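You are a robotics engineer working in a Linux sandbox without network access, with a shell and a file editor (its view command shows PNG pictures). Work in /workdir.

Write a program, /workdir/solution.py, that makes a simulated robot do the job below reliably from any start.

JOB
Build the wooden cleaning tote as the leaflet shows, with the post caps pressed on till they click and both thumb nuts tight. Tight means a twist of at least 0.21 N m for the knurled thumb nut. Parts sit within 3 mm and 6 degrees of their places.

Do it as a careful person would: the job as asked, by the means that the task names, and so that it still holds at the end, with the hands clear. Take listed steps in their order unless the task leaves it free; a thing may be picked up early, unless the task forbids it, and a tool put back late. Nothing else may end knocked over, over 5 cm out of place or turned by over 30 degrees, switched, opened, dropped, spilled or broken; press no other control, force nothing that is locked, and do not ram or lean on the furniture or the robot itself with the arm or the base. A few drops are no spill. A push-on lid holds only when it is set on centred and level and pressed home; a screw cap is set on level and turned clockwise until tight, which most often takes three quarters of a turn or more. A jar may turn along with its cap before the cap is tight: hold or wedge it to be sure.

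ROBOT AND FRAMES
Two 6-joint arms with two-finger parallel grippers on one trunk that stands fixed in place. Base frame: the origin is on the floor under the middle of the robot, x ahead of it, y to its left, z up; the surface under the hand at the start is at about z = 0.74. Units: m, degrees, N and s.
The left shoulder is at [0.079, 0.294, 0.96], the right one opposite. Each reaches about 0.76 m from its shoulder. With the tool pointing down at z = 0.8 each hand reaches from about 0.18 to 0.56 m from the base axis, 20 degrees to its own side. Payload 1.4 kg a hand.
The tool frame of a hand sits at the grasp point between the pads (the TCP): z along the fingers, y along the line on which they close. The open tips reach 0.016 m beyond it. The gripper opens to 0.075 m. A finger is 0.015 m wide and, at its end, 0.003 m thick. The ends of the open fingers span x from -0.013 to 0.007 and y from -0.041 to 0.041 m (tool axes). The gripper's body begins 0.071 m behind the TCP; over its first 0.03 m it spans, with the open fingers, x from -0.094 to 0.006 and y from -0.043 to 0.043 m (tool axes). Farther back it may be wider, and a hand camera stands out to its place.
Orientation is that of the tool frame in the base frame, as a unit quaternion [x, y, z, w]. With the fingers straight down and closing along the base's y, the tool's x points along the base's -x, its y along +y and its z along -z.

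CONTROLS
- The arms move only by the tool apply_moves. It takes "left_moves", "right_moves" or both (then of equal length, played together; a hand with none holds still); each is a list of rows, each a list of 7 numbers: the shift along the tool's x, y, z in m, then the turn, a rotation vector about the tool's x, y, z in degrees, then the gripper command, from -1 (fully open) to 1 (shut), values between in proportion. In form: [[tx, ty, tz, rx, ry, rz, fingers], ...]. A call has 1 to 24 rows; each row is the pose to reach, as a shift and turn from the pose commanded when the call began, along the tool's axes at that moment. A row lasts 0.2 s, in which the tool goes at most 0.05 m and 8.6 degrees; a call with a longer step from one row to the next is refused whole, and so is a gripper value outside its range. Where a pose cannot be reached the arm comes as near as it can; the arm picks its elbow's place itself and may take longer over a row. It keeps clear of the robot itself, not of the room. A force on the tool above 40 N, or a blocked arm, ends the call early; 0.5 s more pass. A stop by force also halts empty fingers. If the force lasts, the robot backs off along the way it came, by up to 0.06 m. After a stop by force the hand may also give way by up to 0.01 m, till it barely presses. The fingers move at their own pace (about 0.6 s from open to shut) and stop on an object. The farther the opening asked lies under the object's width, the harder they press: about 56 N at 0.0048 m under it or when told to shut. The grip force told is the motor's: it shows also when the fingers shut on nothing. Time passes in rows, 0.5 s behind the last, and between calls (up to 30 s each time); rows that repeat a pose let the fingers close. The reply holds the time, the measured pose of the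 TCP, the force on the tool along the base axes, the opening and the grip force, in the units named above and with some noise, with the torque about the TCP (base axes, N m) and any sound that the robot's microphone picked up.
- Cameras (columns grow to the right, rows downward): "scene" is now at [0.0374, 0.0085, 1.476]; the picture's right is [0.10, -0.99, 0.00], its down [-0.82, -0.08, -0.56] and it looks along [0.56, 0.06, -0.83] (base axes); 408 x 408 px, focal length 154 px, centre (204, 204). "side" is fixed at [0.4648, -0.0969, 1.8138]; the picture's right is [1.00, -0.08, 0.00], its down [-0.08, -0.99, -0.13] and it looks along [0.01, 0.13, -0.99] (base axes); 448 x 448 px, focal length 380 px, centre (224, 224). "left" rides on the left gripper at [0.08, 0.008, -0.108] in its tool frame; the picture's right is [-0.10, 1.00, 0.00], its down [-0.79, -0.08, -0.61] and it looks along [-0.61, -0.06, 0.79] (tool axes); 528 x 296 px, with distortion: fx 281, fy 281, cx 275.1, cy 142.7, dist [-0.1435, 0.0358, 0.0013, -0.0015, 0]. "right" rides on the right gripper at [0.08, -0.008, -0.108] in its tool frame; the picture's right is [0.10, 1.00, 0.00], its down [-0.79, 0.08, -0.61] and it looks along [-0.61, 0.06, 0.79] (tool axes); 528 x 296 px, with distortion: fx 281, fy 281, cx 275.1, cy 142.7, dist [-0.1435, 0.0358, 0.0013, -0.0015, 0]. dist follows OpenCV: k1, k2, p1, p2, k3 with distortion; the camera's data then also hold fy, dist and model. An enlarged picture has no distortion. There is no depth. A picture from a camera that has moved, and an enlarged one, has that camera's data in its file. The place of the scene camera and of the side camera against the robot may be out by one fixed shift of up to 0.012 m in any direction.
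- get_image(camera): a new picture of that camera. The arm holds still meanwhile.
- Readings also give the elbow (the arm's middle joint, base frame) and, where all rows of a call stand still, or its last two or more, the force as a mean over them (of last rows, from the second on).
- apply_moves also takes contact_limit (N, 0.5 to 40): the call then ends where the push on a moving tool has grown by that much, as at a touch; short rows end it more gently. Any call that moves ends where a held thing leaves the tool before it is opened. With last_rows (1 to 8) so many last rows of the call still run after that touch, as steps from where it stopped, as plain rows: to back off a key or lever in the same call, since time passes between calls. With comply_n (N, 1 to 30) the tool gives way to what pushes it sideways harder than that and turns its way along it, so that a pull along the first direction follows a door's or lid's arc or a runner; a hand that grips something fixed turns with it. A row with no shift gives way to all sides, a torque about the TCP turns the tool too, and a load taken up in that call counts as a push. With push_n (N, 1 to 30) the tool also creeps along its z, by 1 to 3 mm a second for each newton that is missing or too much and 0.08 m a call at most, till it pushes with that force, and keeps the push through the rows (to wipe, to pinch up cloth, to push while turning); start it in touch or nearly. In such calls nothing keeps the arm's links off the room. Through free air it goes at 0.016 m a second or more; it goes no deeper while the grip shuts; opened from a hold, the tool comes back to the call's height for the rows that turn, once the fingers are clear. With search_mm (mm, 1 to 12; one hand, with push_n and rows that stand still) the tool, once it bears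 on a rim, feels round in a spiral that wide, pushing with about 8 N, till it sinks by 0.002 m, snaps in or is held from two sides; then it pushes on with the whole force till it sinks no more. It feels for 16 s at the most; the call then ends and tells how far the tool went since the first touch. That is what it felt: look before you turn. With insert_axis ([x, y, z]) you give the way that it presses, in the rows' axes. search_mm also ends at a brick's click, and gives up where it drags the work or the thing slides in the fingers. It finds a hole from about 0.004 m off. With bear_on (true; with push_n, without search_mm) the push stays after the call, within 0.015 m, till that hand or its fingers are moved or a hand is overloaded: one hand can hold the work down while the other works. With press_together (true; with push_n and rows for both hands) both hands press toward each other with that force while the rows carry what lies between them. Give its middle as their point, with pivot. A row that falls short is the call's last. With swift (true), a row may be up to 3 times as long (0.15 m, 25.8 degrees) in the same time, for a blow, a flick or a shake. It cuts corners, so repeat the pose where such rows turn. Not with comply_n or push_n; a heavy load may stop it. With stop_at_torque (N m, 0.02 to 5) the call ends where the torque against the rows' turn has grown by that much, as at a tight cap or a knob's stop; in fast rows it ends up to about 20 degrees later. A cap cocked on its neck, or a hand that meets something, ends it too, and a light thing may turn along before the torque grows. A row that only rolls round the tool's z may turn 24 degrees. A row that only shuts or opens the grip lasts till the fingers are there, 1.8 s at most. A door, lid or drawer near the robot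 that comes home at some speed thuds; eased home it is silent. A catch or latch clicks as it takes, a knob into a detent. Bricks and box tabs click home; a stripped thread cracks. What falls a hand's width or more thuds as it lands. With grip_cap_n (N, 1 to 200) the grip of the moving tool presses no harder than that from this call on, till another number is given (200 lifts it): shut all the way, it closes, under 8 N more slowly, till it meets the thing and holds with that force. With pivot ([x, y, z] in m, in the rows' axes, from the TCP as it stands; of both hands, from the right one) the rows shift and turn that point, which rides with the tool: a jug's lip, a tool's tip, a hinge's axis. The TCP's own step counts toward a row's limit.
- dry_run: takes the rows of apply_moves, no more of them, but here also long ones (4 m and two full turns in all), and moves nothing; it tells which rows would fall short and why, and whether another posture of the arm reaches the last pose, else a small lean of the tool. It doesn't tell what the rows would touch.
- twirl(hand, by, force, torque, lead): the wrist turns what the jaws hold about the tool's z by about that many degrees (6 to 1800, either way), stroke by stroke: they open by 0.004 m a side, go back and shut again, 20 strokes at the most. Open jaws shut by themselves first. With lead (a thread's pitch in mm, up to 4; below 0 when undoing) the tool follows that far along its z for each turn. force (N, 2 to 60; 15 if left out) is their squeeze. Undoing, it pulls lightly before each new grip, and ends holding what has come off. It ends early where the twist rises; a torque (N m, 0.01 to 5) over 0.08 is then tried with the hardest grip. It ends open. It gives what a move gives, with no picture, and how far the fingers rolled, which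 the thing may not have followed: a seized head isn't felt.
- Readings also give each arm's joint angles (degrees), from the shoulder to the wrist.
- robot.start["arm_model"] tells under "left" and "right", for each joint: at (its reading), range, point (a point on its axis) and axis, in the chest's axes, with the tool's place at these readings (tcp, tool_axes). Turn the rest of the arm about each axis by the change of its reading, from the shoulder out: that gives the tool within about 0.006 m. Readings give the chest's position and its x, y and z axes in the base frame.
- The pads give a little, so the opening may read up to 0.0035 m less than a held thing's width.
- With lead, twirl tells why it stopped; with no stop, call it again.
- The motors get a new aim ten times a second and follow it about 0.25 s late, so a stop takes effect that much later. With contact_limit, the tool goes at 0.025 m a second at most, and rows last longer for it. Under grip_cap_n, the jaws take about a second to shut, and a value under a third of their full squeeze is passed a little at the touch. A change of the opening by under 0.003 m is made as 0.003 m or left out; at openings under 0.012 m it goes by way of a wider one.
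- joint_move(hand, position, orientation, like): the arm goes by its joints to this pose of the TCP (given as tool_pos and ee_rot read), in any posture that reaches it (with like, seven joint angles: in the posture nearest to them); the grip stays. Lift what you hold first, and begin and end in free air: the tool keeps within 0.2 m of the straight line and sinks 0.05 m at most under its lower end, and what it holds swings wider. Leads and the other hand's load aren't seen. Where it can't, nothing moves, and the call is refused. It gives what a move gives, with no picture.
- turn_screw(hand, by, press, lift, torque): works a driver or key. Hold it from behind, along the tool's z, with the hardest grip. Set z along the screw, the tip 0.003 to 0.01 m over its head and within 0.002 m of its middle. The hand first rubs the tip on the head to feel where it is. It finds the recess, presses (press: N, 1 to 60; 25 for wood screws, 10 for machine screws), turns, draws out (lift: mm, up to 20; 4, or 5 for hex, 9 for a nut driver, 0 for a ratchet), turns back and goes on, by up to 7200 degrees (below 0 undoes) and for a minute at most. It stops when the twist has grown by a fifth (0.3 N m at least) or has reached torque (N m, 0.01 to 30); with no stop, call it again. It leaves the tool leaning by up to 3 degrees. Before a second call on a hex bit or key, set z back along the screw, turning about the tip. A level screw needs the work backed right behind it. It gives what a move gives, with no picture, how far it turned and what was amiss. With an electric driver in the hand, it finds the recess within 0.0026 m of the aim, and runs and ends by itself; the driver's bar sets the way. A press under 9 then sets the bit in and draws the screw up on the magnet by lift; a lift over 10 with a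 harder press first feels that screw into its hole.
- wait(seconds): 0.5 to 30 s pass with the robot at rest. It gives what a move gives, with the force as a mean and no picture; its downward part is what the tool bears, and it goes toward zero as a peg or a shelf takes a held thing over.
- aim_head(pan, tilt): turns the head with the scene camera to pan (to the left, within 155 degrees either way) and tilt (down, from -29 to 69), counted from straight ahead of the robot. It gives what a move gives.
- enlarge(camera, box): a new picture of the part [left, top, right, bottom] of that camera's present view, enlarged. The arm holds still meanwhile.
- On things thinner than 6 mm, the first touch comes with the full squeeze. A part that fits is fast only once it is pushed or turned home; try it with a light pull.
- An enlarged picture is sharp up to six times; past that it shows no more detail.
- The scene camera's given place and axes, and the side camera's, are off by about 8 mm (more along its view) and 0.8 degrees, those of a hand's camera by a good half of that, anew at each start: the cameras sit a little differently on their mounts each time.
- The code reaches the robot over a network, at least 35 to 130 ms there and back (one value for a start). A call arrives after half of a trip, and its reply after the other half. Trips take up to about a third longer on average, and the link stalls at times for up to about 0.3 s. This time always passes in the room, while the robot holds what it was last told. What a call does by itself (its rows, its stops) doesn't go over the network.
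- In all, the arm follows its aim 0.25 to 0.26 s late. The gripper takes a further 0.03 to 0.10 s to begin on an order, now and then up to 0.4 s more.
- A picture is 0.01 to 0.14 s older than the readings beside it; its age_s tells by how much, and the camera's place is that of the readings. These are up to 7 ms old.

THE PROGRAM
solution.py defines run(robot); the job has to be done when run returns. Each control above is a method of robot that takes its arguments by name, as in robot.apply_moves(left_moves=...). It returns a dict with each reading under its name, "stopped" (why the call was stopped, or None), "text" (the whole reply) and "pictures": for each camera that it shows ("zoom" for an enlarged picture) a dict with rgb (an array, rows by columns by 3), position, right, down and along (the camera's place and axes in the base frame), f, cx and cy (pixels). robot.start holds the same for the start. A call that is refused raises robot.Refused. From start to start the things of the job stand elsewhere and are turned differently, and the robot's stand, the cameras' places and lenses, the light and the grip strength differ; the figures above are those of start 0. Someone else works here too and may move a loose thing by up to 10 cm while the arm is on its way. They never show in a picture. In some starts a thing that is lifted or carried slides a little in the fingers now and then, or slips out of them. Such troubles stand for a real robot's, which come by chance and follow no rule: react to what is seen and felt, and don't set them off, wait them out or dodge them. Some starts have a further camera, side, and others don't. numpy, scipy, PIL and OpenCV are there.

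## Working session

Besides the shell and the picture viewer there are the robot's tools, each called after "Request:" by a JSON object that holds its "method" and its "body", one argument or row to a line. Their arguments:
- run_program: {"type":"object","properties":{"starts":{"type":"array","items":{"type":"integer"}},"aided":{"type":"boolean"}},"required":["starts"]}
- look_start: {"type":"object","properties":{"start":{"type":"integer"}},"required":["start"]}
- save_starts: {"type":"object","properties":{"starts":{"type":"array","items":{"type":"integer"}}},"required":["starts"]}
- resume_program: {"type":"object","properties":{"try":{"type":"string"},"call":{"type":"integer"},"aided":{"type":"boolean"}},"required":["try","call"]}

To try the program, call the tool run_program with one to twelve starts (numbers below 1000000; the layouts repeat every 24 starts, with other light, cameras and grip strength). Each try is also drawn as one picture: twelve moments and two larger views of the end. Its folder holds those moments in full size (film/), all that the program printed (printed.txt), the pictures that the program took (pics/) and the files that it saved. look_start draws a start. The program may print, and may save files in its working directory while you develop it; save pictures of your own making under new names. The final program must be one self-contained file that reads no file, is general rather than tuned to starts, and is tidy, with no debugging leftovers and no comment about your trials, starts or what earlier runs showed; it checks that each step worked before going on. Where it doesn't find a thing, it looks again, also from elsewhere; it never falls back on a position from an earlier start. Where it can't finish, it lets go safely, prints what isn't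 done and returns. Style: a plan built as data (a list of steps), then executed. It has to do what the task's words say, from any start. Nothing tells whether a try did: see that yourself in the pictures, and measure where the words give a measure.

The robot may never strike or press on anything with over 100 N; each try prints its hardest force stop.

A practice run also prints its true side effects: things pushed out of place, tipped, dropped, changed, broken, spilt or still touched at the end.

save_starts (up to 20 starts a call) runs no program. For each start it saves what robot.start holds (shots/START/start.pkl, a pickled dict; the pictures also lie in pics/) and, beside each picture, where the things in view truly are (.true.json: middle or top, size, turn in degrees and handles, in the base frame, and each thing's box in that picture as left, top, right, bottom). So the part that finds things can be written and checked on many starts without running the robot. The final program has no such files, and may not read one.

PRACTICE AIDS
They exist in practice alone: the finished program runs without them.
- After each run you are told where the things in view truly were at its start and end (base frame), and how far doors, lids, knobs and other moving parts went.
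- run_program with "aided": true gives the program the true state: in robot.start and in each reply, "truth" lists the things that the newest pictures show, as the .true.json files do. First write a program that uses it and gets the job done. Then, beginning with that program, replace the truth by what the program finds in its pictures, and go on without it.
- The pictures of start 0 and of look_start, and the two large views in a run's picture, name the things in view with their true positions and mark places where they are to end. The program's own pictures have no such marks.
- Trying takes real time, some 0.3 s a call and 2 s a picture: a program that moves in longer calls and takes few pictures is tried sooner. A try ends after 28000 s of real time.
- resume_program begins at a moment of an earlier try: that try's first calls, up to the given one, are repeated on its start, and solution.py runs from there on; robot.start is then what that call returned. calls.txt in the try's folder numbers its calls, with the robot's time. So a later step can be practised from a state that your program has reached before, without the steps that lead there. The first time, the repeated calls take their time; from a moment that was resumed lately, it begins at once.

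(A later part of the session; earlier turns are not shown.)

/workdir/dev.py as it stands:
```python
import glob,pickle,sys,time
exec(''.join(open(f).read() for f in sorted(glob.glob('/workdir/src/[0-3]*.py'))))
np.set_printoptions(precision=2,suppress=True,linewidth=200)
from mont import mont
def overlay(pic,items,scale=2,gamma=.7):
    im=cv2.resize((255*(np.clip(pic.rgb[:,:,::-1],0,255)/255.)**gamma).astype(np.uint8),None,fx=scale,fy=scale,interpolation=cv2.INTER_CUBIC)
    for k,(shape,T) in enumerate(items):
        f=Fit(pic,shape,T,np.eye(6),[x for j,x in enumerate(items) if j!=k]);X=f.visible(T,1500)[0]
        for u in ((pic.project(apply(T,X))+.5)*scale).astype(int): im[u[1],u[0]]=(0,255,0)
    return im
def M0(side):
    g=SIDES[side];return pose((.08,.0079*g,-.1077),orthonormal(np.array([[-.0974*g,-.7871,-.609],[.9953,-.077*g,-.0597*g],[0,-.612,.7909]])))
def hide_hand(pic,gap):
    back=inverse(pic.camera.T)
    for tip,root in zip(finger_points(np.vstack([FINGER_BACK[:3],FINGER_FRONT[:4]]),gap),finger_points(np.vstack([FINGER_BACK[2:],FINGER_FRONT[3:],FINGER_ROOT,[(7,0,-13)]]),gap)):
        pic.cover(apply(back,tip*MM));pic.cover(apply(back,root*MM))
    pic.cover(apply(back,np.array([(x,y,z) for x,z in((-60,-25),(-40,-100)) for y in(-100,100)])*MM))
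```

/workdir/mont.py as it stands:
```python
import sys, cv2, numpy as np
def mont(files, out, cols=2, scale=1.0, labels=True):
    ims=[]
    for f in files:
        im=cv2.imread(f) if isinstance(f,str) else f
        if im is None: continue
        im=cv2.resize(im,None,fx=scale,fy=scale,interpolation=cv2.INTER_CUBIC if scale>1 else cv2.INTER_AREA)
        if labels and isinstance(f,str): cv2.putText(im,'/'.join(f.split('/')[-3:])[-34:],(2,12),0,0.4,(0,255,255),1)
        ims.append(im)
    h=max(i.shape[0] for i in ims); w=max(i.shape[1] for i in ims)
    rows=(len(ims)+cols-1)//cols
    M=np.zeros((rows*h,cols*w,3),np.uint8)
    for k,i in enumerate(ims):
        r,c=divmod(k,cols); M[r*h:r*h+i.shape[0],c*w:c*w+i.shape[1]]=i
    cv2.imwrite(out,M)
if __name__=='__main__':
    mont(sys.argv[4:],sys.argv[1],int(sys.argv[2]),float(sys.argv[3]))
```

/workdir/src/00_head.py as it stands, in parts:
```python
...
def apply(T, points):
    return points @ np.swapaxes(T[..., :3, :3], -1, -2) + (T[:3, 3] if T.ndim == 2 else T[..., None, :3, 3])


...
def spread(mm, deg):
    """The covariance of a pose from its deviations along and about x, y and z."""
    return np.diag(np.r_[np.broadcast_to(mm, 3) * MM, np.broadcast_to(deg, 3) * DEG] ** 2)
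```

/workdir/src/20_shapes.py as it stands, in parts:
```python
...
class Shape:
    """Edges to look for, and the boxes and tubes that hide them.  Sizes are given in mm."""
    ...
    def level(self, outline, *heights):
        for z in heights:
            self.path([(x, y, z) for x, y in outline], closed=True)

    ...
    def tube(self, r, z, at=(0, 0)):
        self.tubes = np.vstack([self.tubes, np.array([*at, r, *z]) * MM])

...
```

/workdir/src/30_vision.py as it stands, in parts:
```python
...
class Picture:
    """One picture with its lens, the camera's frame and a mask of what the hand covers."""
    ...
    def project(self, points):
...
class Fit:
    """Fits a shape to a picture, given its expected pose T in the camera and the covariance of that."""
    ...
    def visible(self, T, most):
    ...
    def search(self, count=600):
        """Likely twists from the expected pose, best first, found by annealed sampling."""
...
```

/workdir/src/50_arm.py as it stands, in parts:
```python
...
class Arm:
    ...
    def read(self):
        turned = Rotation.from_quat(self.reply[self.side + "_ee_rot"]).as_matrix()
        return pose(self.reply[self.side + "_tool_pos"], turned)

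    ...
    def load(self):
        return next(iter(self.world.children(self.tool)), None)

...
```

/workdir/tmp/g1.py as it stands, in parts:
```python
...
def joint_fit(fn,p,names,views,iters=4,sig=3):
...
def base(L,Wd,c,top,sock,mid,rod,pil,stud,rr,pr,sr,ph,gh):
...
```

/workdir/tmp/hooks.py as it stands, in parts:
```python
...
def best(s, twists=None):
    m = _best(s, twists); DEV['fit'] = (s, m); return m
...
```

View /workdir/tmp/m.png

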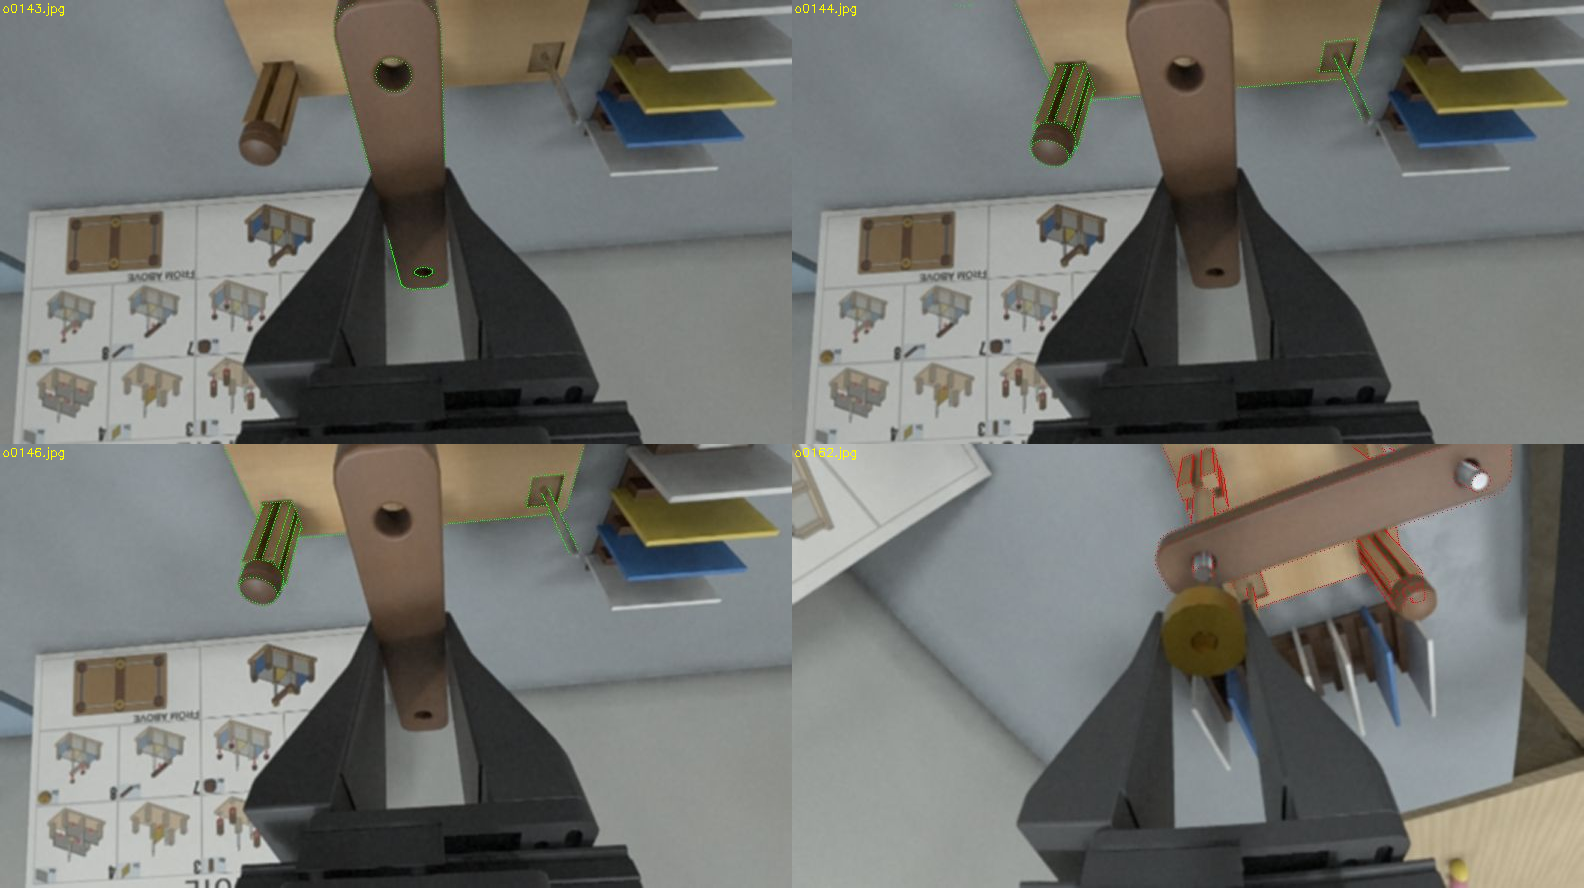

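```bash
cd /workdir && cat > tmp/capv.py <<'EOF'
import pickle, glob, sys, numpy as np, cv2
ims=[]
for f in sorted(glob.glob('runs/011_start*/k*.pkl')):
    d=pickle.load(open(f,'rb'))
    if d['kind'] not in sys.argv[1:]: continue
    T=d['T']; p=T[:3,3]; u=p[:2]/p[2]*d['f']+d['c']; r=d['f']*0.024/p[2]
    if r<50: continue
    M=np.array([[150/r,0,150-u[0]*150/r],[0,150/r,150-u[1]*150/r]])
    im=cv2.warpAffine(d['rgb'][:,:,::-1],M,(300,300),flags=cv2.INTER_CUBIC)
    im=(255*(im/255.)**.65).astype(np.uint8)
    cv2.putText(im,f[9:-4]+(' H' if d['held'] else ' S' if d['seated'] else ''),(2,12),0,.4,(0,255,255))
    ims.append(im)
ims=ims[::max(1,len(ims)//15)][:15]
while len(ims)%5: ims.append(ims[0]*0)
cv2.imwrite('tmp/m.png',np.vstack([np.hstack(ims[i:i+5]) for i in range(0,len(ims),5)]))
EOF
python3 tmp/capv.py cap nut; sed -n 1,60p tmp/g1.py
```

```text
exec(open('dev.py').read())
def joint_fit(fn,p,names,views,iters=4,sig=3):
    # views: list of (pic,T,cov,others)
    p=np.array(p,float);p0=p.copy()
    for it in range(iters):
        s=fn(*p);ds=[fn(*(p+1e-3*e)) for e in np.eye(len(p))];H=np.eye(len(p))/sig**2;g=(p0-p)/sig**2;sc=[]
        for v in views:
            pic,T,cov,others=v;f=Fit(pic,s,T,cov,others);m=f.refine(np.zeros(6),(2,1.5,1,1))
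            if m is None or m.score<.5: continue
            v[1]=T=m.T;sc.append(m.score);eye=inverse(T)[:3,3];X,t=s.edges(eye);ok=~s.hides(X,eye);ok[ok]=pic.shows(apply(T,X[ok]),others)
            u,n,flow=f.linearise(T,X[ok],t[ok]);A=np.einsum('ni,nij->nj',n,flow);B=[]
            for d in ds:
                Y=d.edges(eye)[0]
                B.append(((pic.project(apply(T,Y[ok]))-u)*n).sum(1)/1e-3 if len(Y)==len(X) else np.zeros(ok.sum()))
            B=np.array(B).T;o,w=pic.nearest_edges(u,n,2.0);w=w/(1+(o/1.0)**2)**2*0.3
            J=np.c_[A,B];N=J.T@(J*w[:,None]);r=J.T@(w*o);Ai=np.linalg.inv(N[:6,:6]+np.linalg.inv(cov))
            H+=N[6:,6:]-N[6:,:6]@Ai@N[:6,6:];g+=r[6:]-N[6:,:6]@Ai@r[:6]
        p+=np.linalg.solve(H,g)*1.5
        print(len(sc),'%.3f'%np.mean(sc),' '.join('%s=%.2f'%x for x in zip(names.split(),p)),flush=True)
    return p
def base(L,Wd,c,top,sock,mid,rod,pil,stud,rr,pr,sr,ph,gh):
    s=Shape();s.plate(L,Wd,c,(0,top))
    for at in CORNERS:
        s.level(np.array([(1,1),(-1,1),(-1,-1),(1,-1)])*sock+at,top);s.tube(rr,(top,rod),at);s.ring(rr,rod,at=at)
    for at in MIDDLES:
        q=np.array([(7,gh),(ph,gh),(ph,ph),(gh,ph),(gh,7)]);o=np.vstack([q@np.linalg.matrix_power([[0,1],[-1,0]],k) for k in range(4)])
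        s.level(o+at,top,mid)
        for cn in o[np.abs(o).max(1)==ph]+at:s.path([(*cn,top),(*cn,mid)])
        s.solid(np.add((-7,7),at[0]),np.add((-7,7),at[1]),(top,mid))
        for i,j in itertools.product((1,-1),repeat=2):s.solid(np.array((gh,ph))*i+at[0],np.array((gh,ph))*j+at[1],(top,mid))
        s.tube(pr,(mid,pil),at);s.tube(sr,(pil,stud),at);s.ring(pr,mid,pil,at=at);s.ring(sr,stud,at=at)
    return s
if __name__=='__main__':
    views=[];BASE=base_shape()
    for d in sorted(glob.glob('runs/007_*'))[::2]:
        L=pickle.load(open(d+'/log.pkl','rb'));B=Belief()
        tb=[t for e in L for t in (e['truth'] or []) if t['name']=='tote base'][0]
        b=Frame(B,None,shift(*tb['centre'][:2],.74)@turn('z',tb['yaw']*DEG),spread((.5,.5,.2),(.01,.01,.4)))
        for s in SIDES:
            tool=Tool(B,s,np.zeros(6));cam=Camera(B,tool,M0(s),spread((3,3,5.5),.3))
            for e in L:
                if e['cam']!=s or e['name'][0]=='f': continue
                pic=Picture(e['pic'],cam);tool.moved(backward(s,camera_pose(e['pic'])@inverse(M0(s))));hide_hand(pic,e['read'][s+'_finger_gap'])
                T,cov,_=B.relative(b,cam);m=Fit(pic,BASE,T,cov).best()
                if m.score>.6:
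                    B.update(b,cam,m);pic.maps={};pic.slopes=None
                    if norm(m.T[:3,3])<.42: views.append([pic,m.T,spread(20,10),[]])
    joint_fit(base,[132.02,77.03,7,13.1,13.02,88.2,94.3,164.1,189.2,3.02,6.01,4.02,12.01,3.03],'L W c top sock mid rod pil stud rr pr sr ph gh',views,7)
```

View /workdir/tmp/m.png

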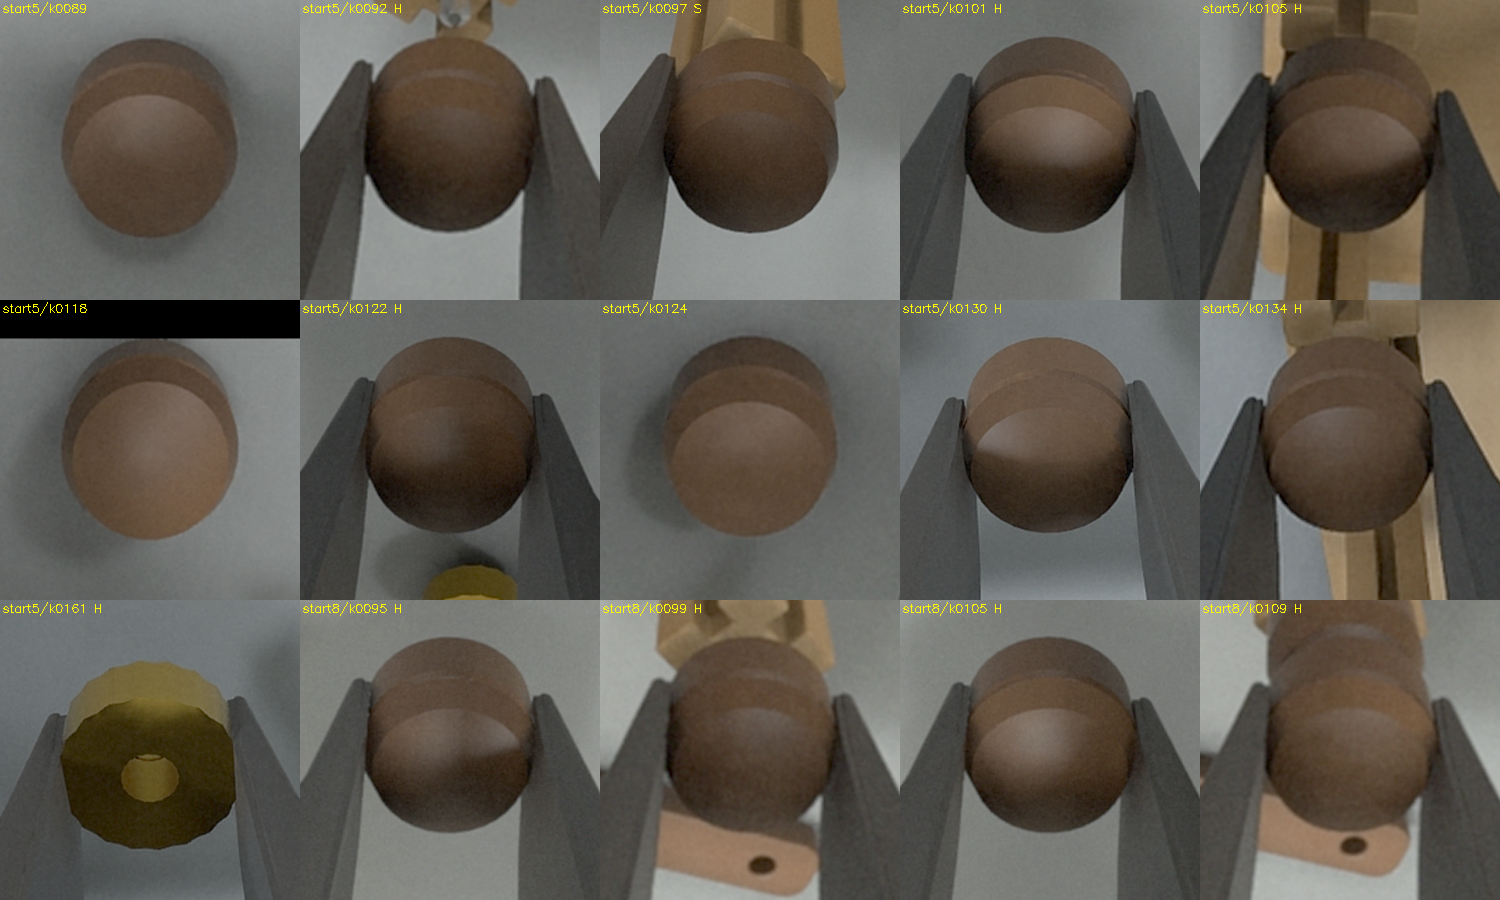

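```bash
cd /workdir && cat dev.py | head -20; cat > tmp/g5.py <<'EOF'
exec(open('tmp/g1.py').read().split('def base(')[0])
class Cam: cast=None
def load(kind, pattern='runs/011_start*/k*.pkl', held=None):
    views=[]
    for f in sorted(glob.glob(pattern)):
        d=pickle.load(open(f,'rb'))
        if d['kind']!=kind or d['f']<600 or d['seated'] or (held is not None and d['held']!=held): continue
        pic=Picture(dict(rgb=d['rgb'],f=d['f'],cx=d['c'][0],cy=d['c'][1],dist=d['dist']),Cam()); pic.covered=d['covered']
        views.append([pic,d['T'],spread(3,(3,3,.01) if d['held'] else (.4,.4,.01)),[]])
    return views
def cap(z1,r2,z2,z3,r3):
    s=Shape(); 
    def ring(r,z):
        t=np.linspace(0,2*np.pi,84,endpoint=False); s.level(np.c_[np.cos(t),np.sin(t)]*r,z)
    s.tube(14,(-11,z1)); s.tube(r2,(z1,z2)); ring(14.01,-11); ring(14.01,z1); ring(r2+.01,z2)
    return s
if __name__=='__main__':
    v=load('cap'); print(len(v), sum(x[2][3,3]<1e-4 for x in v))
    for p in ([-2.2,13.1,5.1,0,0],):
        joint_fit(cap,p,'z1 r2 z2 z3 r3',v,8)
    s=cap(*joint_fit(cap,p,'z1 r2 z2 z3 r3',v,5))
    ims=[]
    for pic,T,cov,_ in v[::max(1,len(v)//10)][:10]:
        f=Fit(pic,s,T,cov); m=f.best(); u=pic.project(apply(m.T,f.visible(m.T,300)[0])); c=pic.project(m.T[:3,3]); k=150/(pic.f*.022/m.T[2,3])
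        im=cv2.warpAffine(pic.rgb[:,:,::-1],np.array([[k,0,150-c[0]*k],[0,k,150-c[1]*k]]),(300,300)); im=np.ascontiguousarray((255*(im/255.)**.65).astype(np.uint8))
        for x,y in ((u-c)*k+150).round().astype(int): im[y,x]=(0,255,0)
        cv2.putText(im,'%.2f'%m.score,(2,12),0,.4,(0,255,255)); ims.append(im)
    cv2.imwrite('tmp/m.png',np.vstack([np.hstack(ims[:5]),np.hstack(ims[5:10])]))
EOF
OMP_NUM_THREADS=1 python3 tmp/g5.py
```

```text
import glob,pickle,sys,time
exec(''.join(open(f).read() for f in sorted(glob.glob('/workdir/src/[0-3]*.py'))))
np.set_printoptions(precision=2,suppress=True,linewidth=200)
from mont import mont
def overlay(pic,items,scale=2,gamma=.7):
    im=cv2.resize((255*(np.clip(pic.rgb[:,:,::-1],0,255)/255.)**gamma).astype(np.uint8),None,fx=scale,fy=scale,interpolation=cv2.INTER_CUBIC)
    for k,(shape,T) in enumerate(items):
        f=Fit(pic,shape,T,np.eye(6),[x for j,x in enumerate(items) if j!=k]);X=f.visible(T,1500)[0]
        for u in ((pic.project(apply(T,X))+.5)*scale).astype(int): im[u[1],u[0]]=(0,255,0)
    return im
def M0(side):
    g=SIDES[side];return pose((.08,.0079*g,-.1077),orthonormal(np.array([[-.0974*g,-.7871,-.609],[.9953,-.077*g,-.0597*g],[0,-.612,.7909]])))
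def hide_hand(pic,gap):
    back=inverse(pic.camera.T)
    for tip,root in zip(finger_points(np.vstack([FINGER_BACK[:3],FINGER_FRONT[:4]]),gap),finger_points(np.vstack([FINGER_BACK[2:],FINGER_FRONT[3:],FINGER_ROOT,[(7,0,-13)]]),gap)):
        pic.cover(apply(back,tip*MM));pic.cover(apply(back,root*MM))
    pic.cover(apply(back,np.array([(x,y,z) for x,z in((-60,-25),(-40,-100)) for y in(-100,100)])*MM))
15 6
5 0.532 z1=-1.33 r2=12.92 z2=5.80 z3=0.00 r3=0.00
14 0.550 z1=-0.91 r2=12.79 z2=6.14 z3=0.00 r3=0.00
15 0.578 z1=-0.58 r2=12.67 z2=6.45 z3=0.00 r3=0.00
15 0.598 z1=-0.45 r2=12.56 z2=6.65 z3=0.00 r3=0.00
15 0.612 z1=-0.35 r2=12.43 z2=6.81 z3=0.00 r3=0.00
15 0.621 z1=-0.25 r2=12.27 z2=7.01 z3=0.00 r3=0.00
15 0.658 z1=-0.17 r2=12.07 z2=7.23 z3=0.00 r3=0.00
15 0.730 z1=-0.55 r2=12.01 z2=7.25 z3=0.00 r3=0.00
4 0.508 z1=-1.61 r2=12.85 z2=5.46 z3=0.00 r3=0.00
11 0.542 z1=-0.96 r2=12.71 z2=5.81 z3=0.00 r3=0.00
15 0.583 z1=-0.54 r2=12.63 z2=6.16 z3=0.00 r3=0.00
15 0.608 z1=-0.40 r2=12.57 z2=6.32 z3=0.00 r3=0.00
15 0.616 z1=-0.27 r2=12.49 z2=6.42 z3=0.00 r3=0.00
```

View /workdir/tmp/m.png

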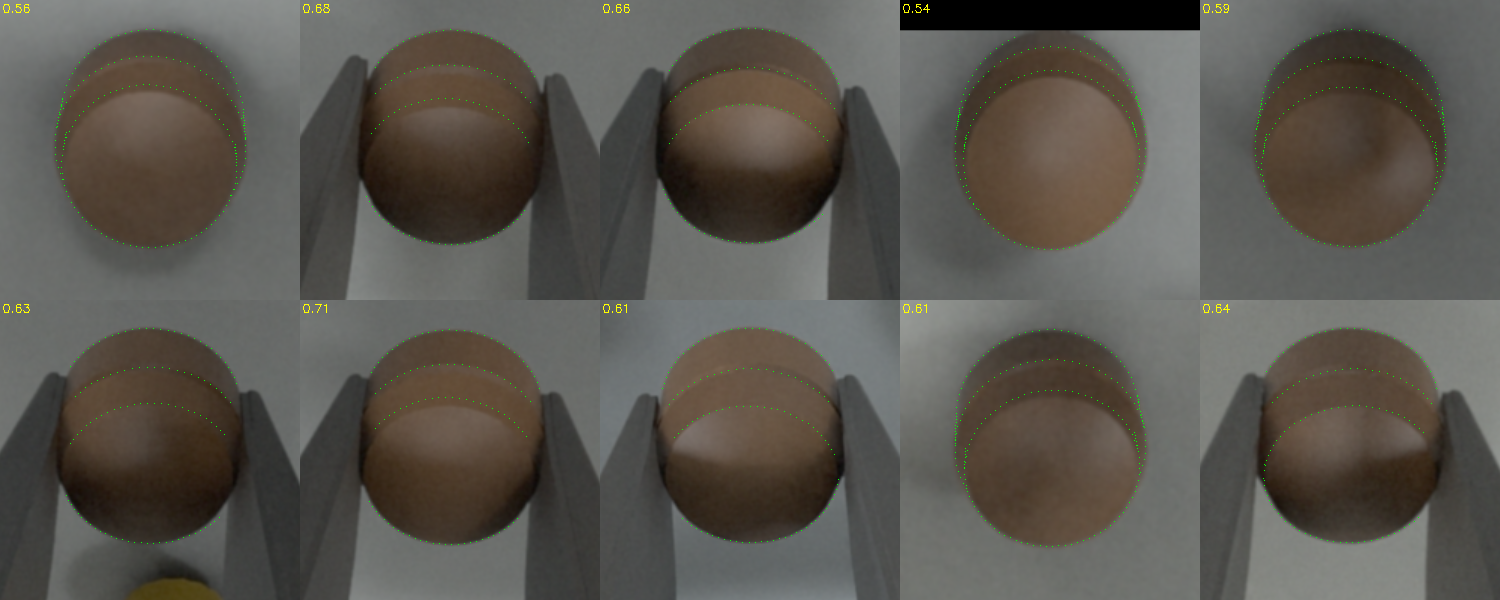

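```bash
cd /workdir && sed -i 's/for p in (\[-2.2,13.1,5.1,0,0\],):/for p in ([-0.9,11.9,7.3,0,0],):/; s/        joint_fit(cap,p,.z1 r2 z2 z3 r3.,v,8)/        pass/; s/v,5))/v,10))/' tmp/g5.py && OMP_NUM_THREADS=1 python3 tmp/g5.py | tail -4
```

```text
15 0.788 z1=-0.56 r2=11.96 z2=7.27 z3=0.00 r3=0.00
15 0.788 z1=-0.56 r2=11.97 z2=7.27 z3=0.00 r3=0.00
15 0.788 z1=-0.57 r2=11.97 z2=7.27 z3=0.00 r3=0.00
15 0.788 z1=-0.57 r2=11.97 z2=7.27 z3=0.00 r3=0.00
```

View /workdir/tmp/m.png

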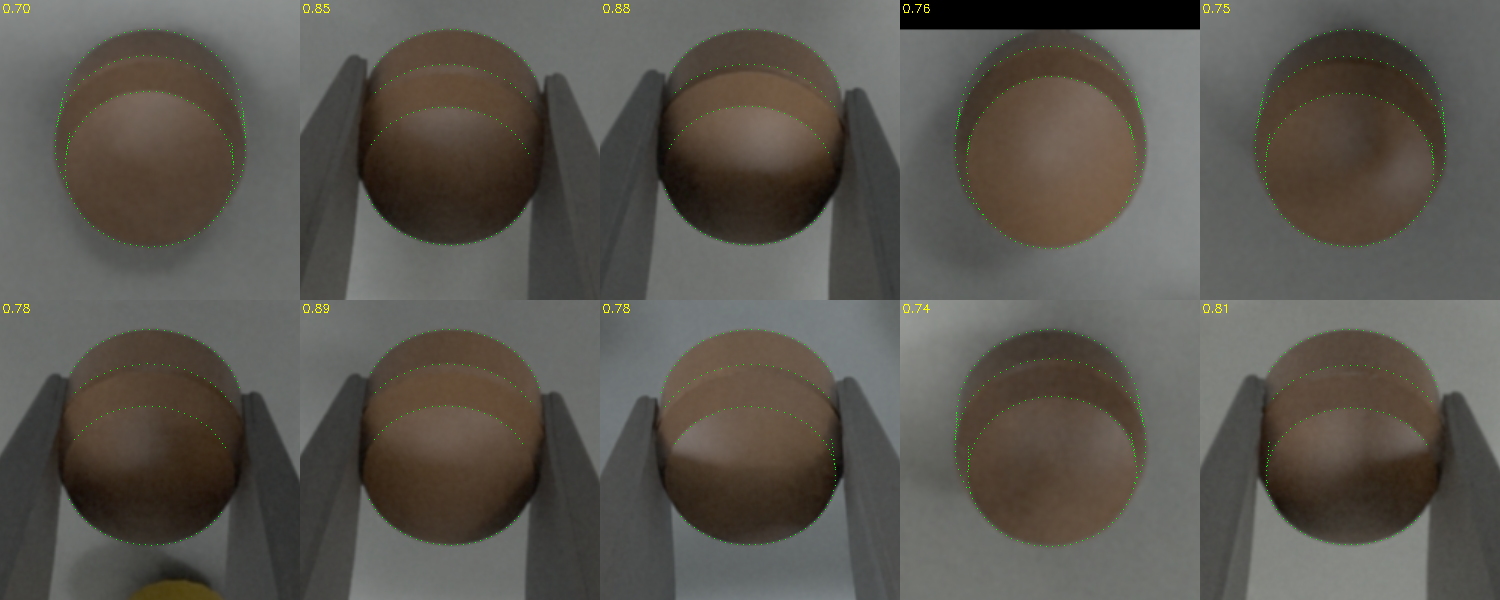

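```bash
cd /workdir && python3 - <<'EOF'
import re,glob,collections,numpy as np
S=collections.defaultdict(list)
for f in glob.glob('runs/01[01]_*/out.txt'):
    for l in open(f):
        m=re.search(r'see#\d+ (\w+) (\w+) s([\d.]+) e(-?\d+) su(\d+)',l)
        if m: S[m[1],m[2],'far' in l].append(float(m[3]))
for k,v in sorted(S.items()): print(k,len(v),np.percentile(v,[0,5,25,50,90]).round(2))
EOF
```

```text
('bar', 'False', True) 5 [0.06 0.07 0.1  0.13 0.26]
('bar', 'True', False) 44 [0.48 0.53 0.8  0.86 0.9 ]
('bar', 'True', True) 1 [0.53 0.53 0.53 0.53 0.53]
('base', 'False', False) 10 [0.2  0.21 0.28 0.31 0.67]
('base', 'False', True) 2 [0.17 0.18 0.22 0.28 0.37]
('base', 'True', False) 171 [0.42 0.67 0.74 0.78 0.84]
('cap', 'False', True) 3 [0.08 0.09 0.12 0.16 0.25]
('cap', 'True', False) 47 [0.52 0.56 0.66 0.72 0.79]
('cap', 'True', True) 21 [0.45 0.53 0.64 0.71 0.77]
('leaflet', 'True', False) 4 [0.88 0.88 0.89 0.89 0.92]
('nut', 'True', False) 29 [0.52 0.6  0.74 0.78 0.83]
('panel', 'True', False) 47 [0.72 0.73 0.82 0.87 0.95]
('post', 'True', False) 136 [0.64 0.67 0.75 0.79 0.86]
('rack', 'True', False) 10 [0.59 0.61 0.72 0.76 0.83]
```

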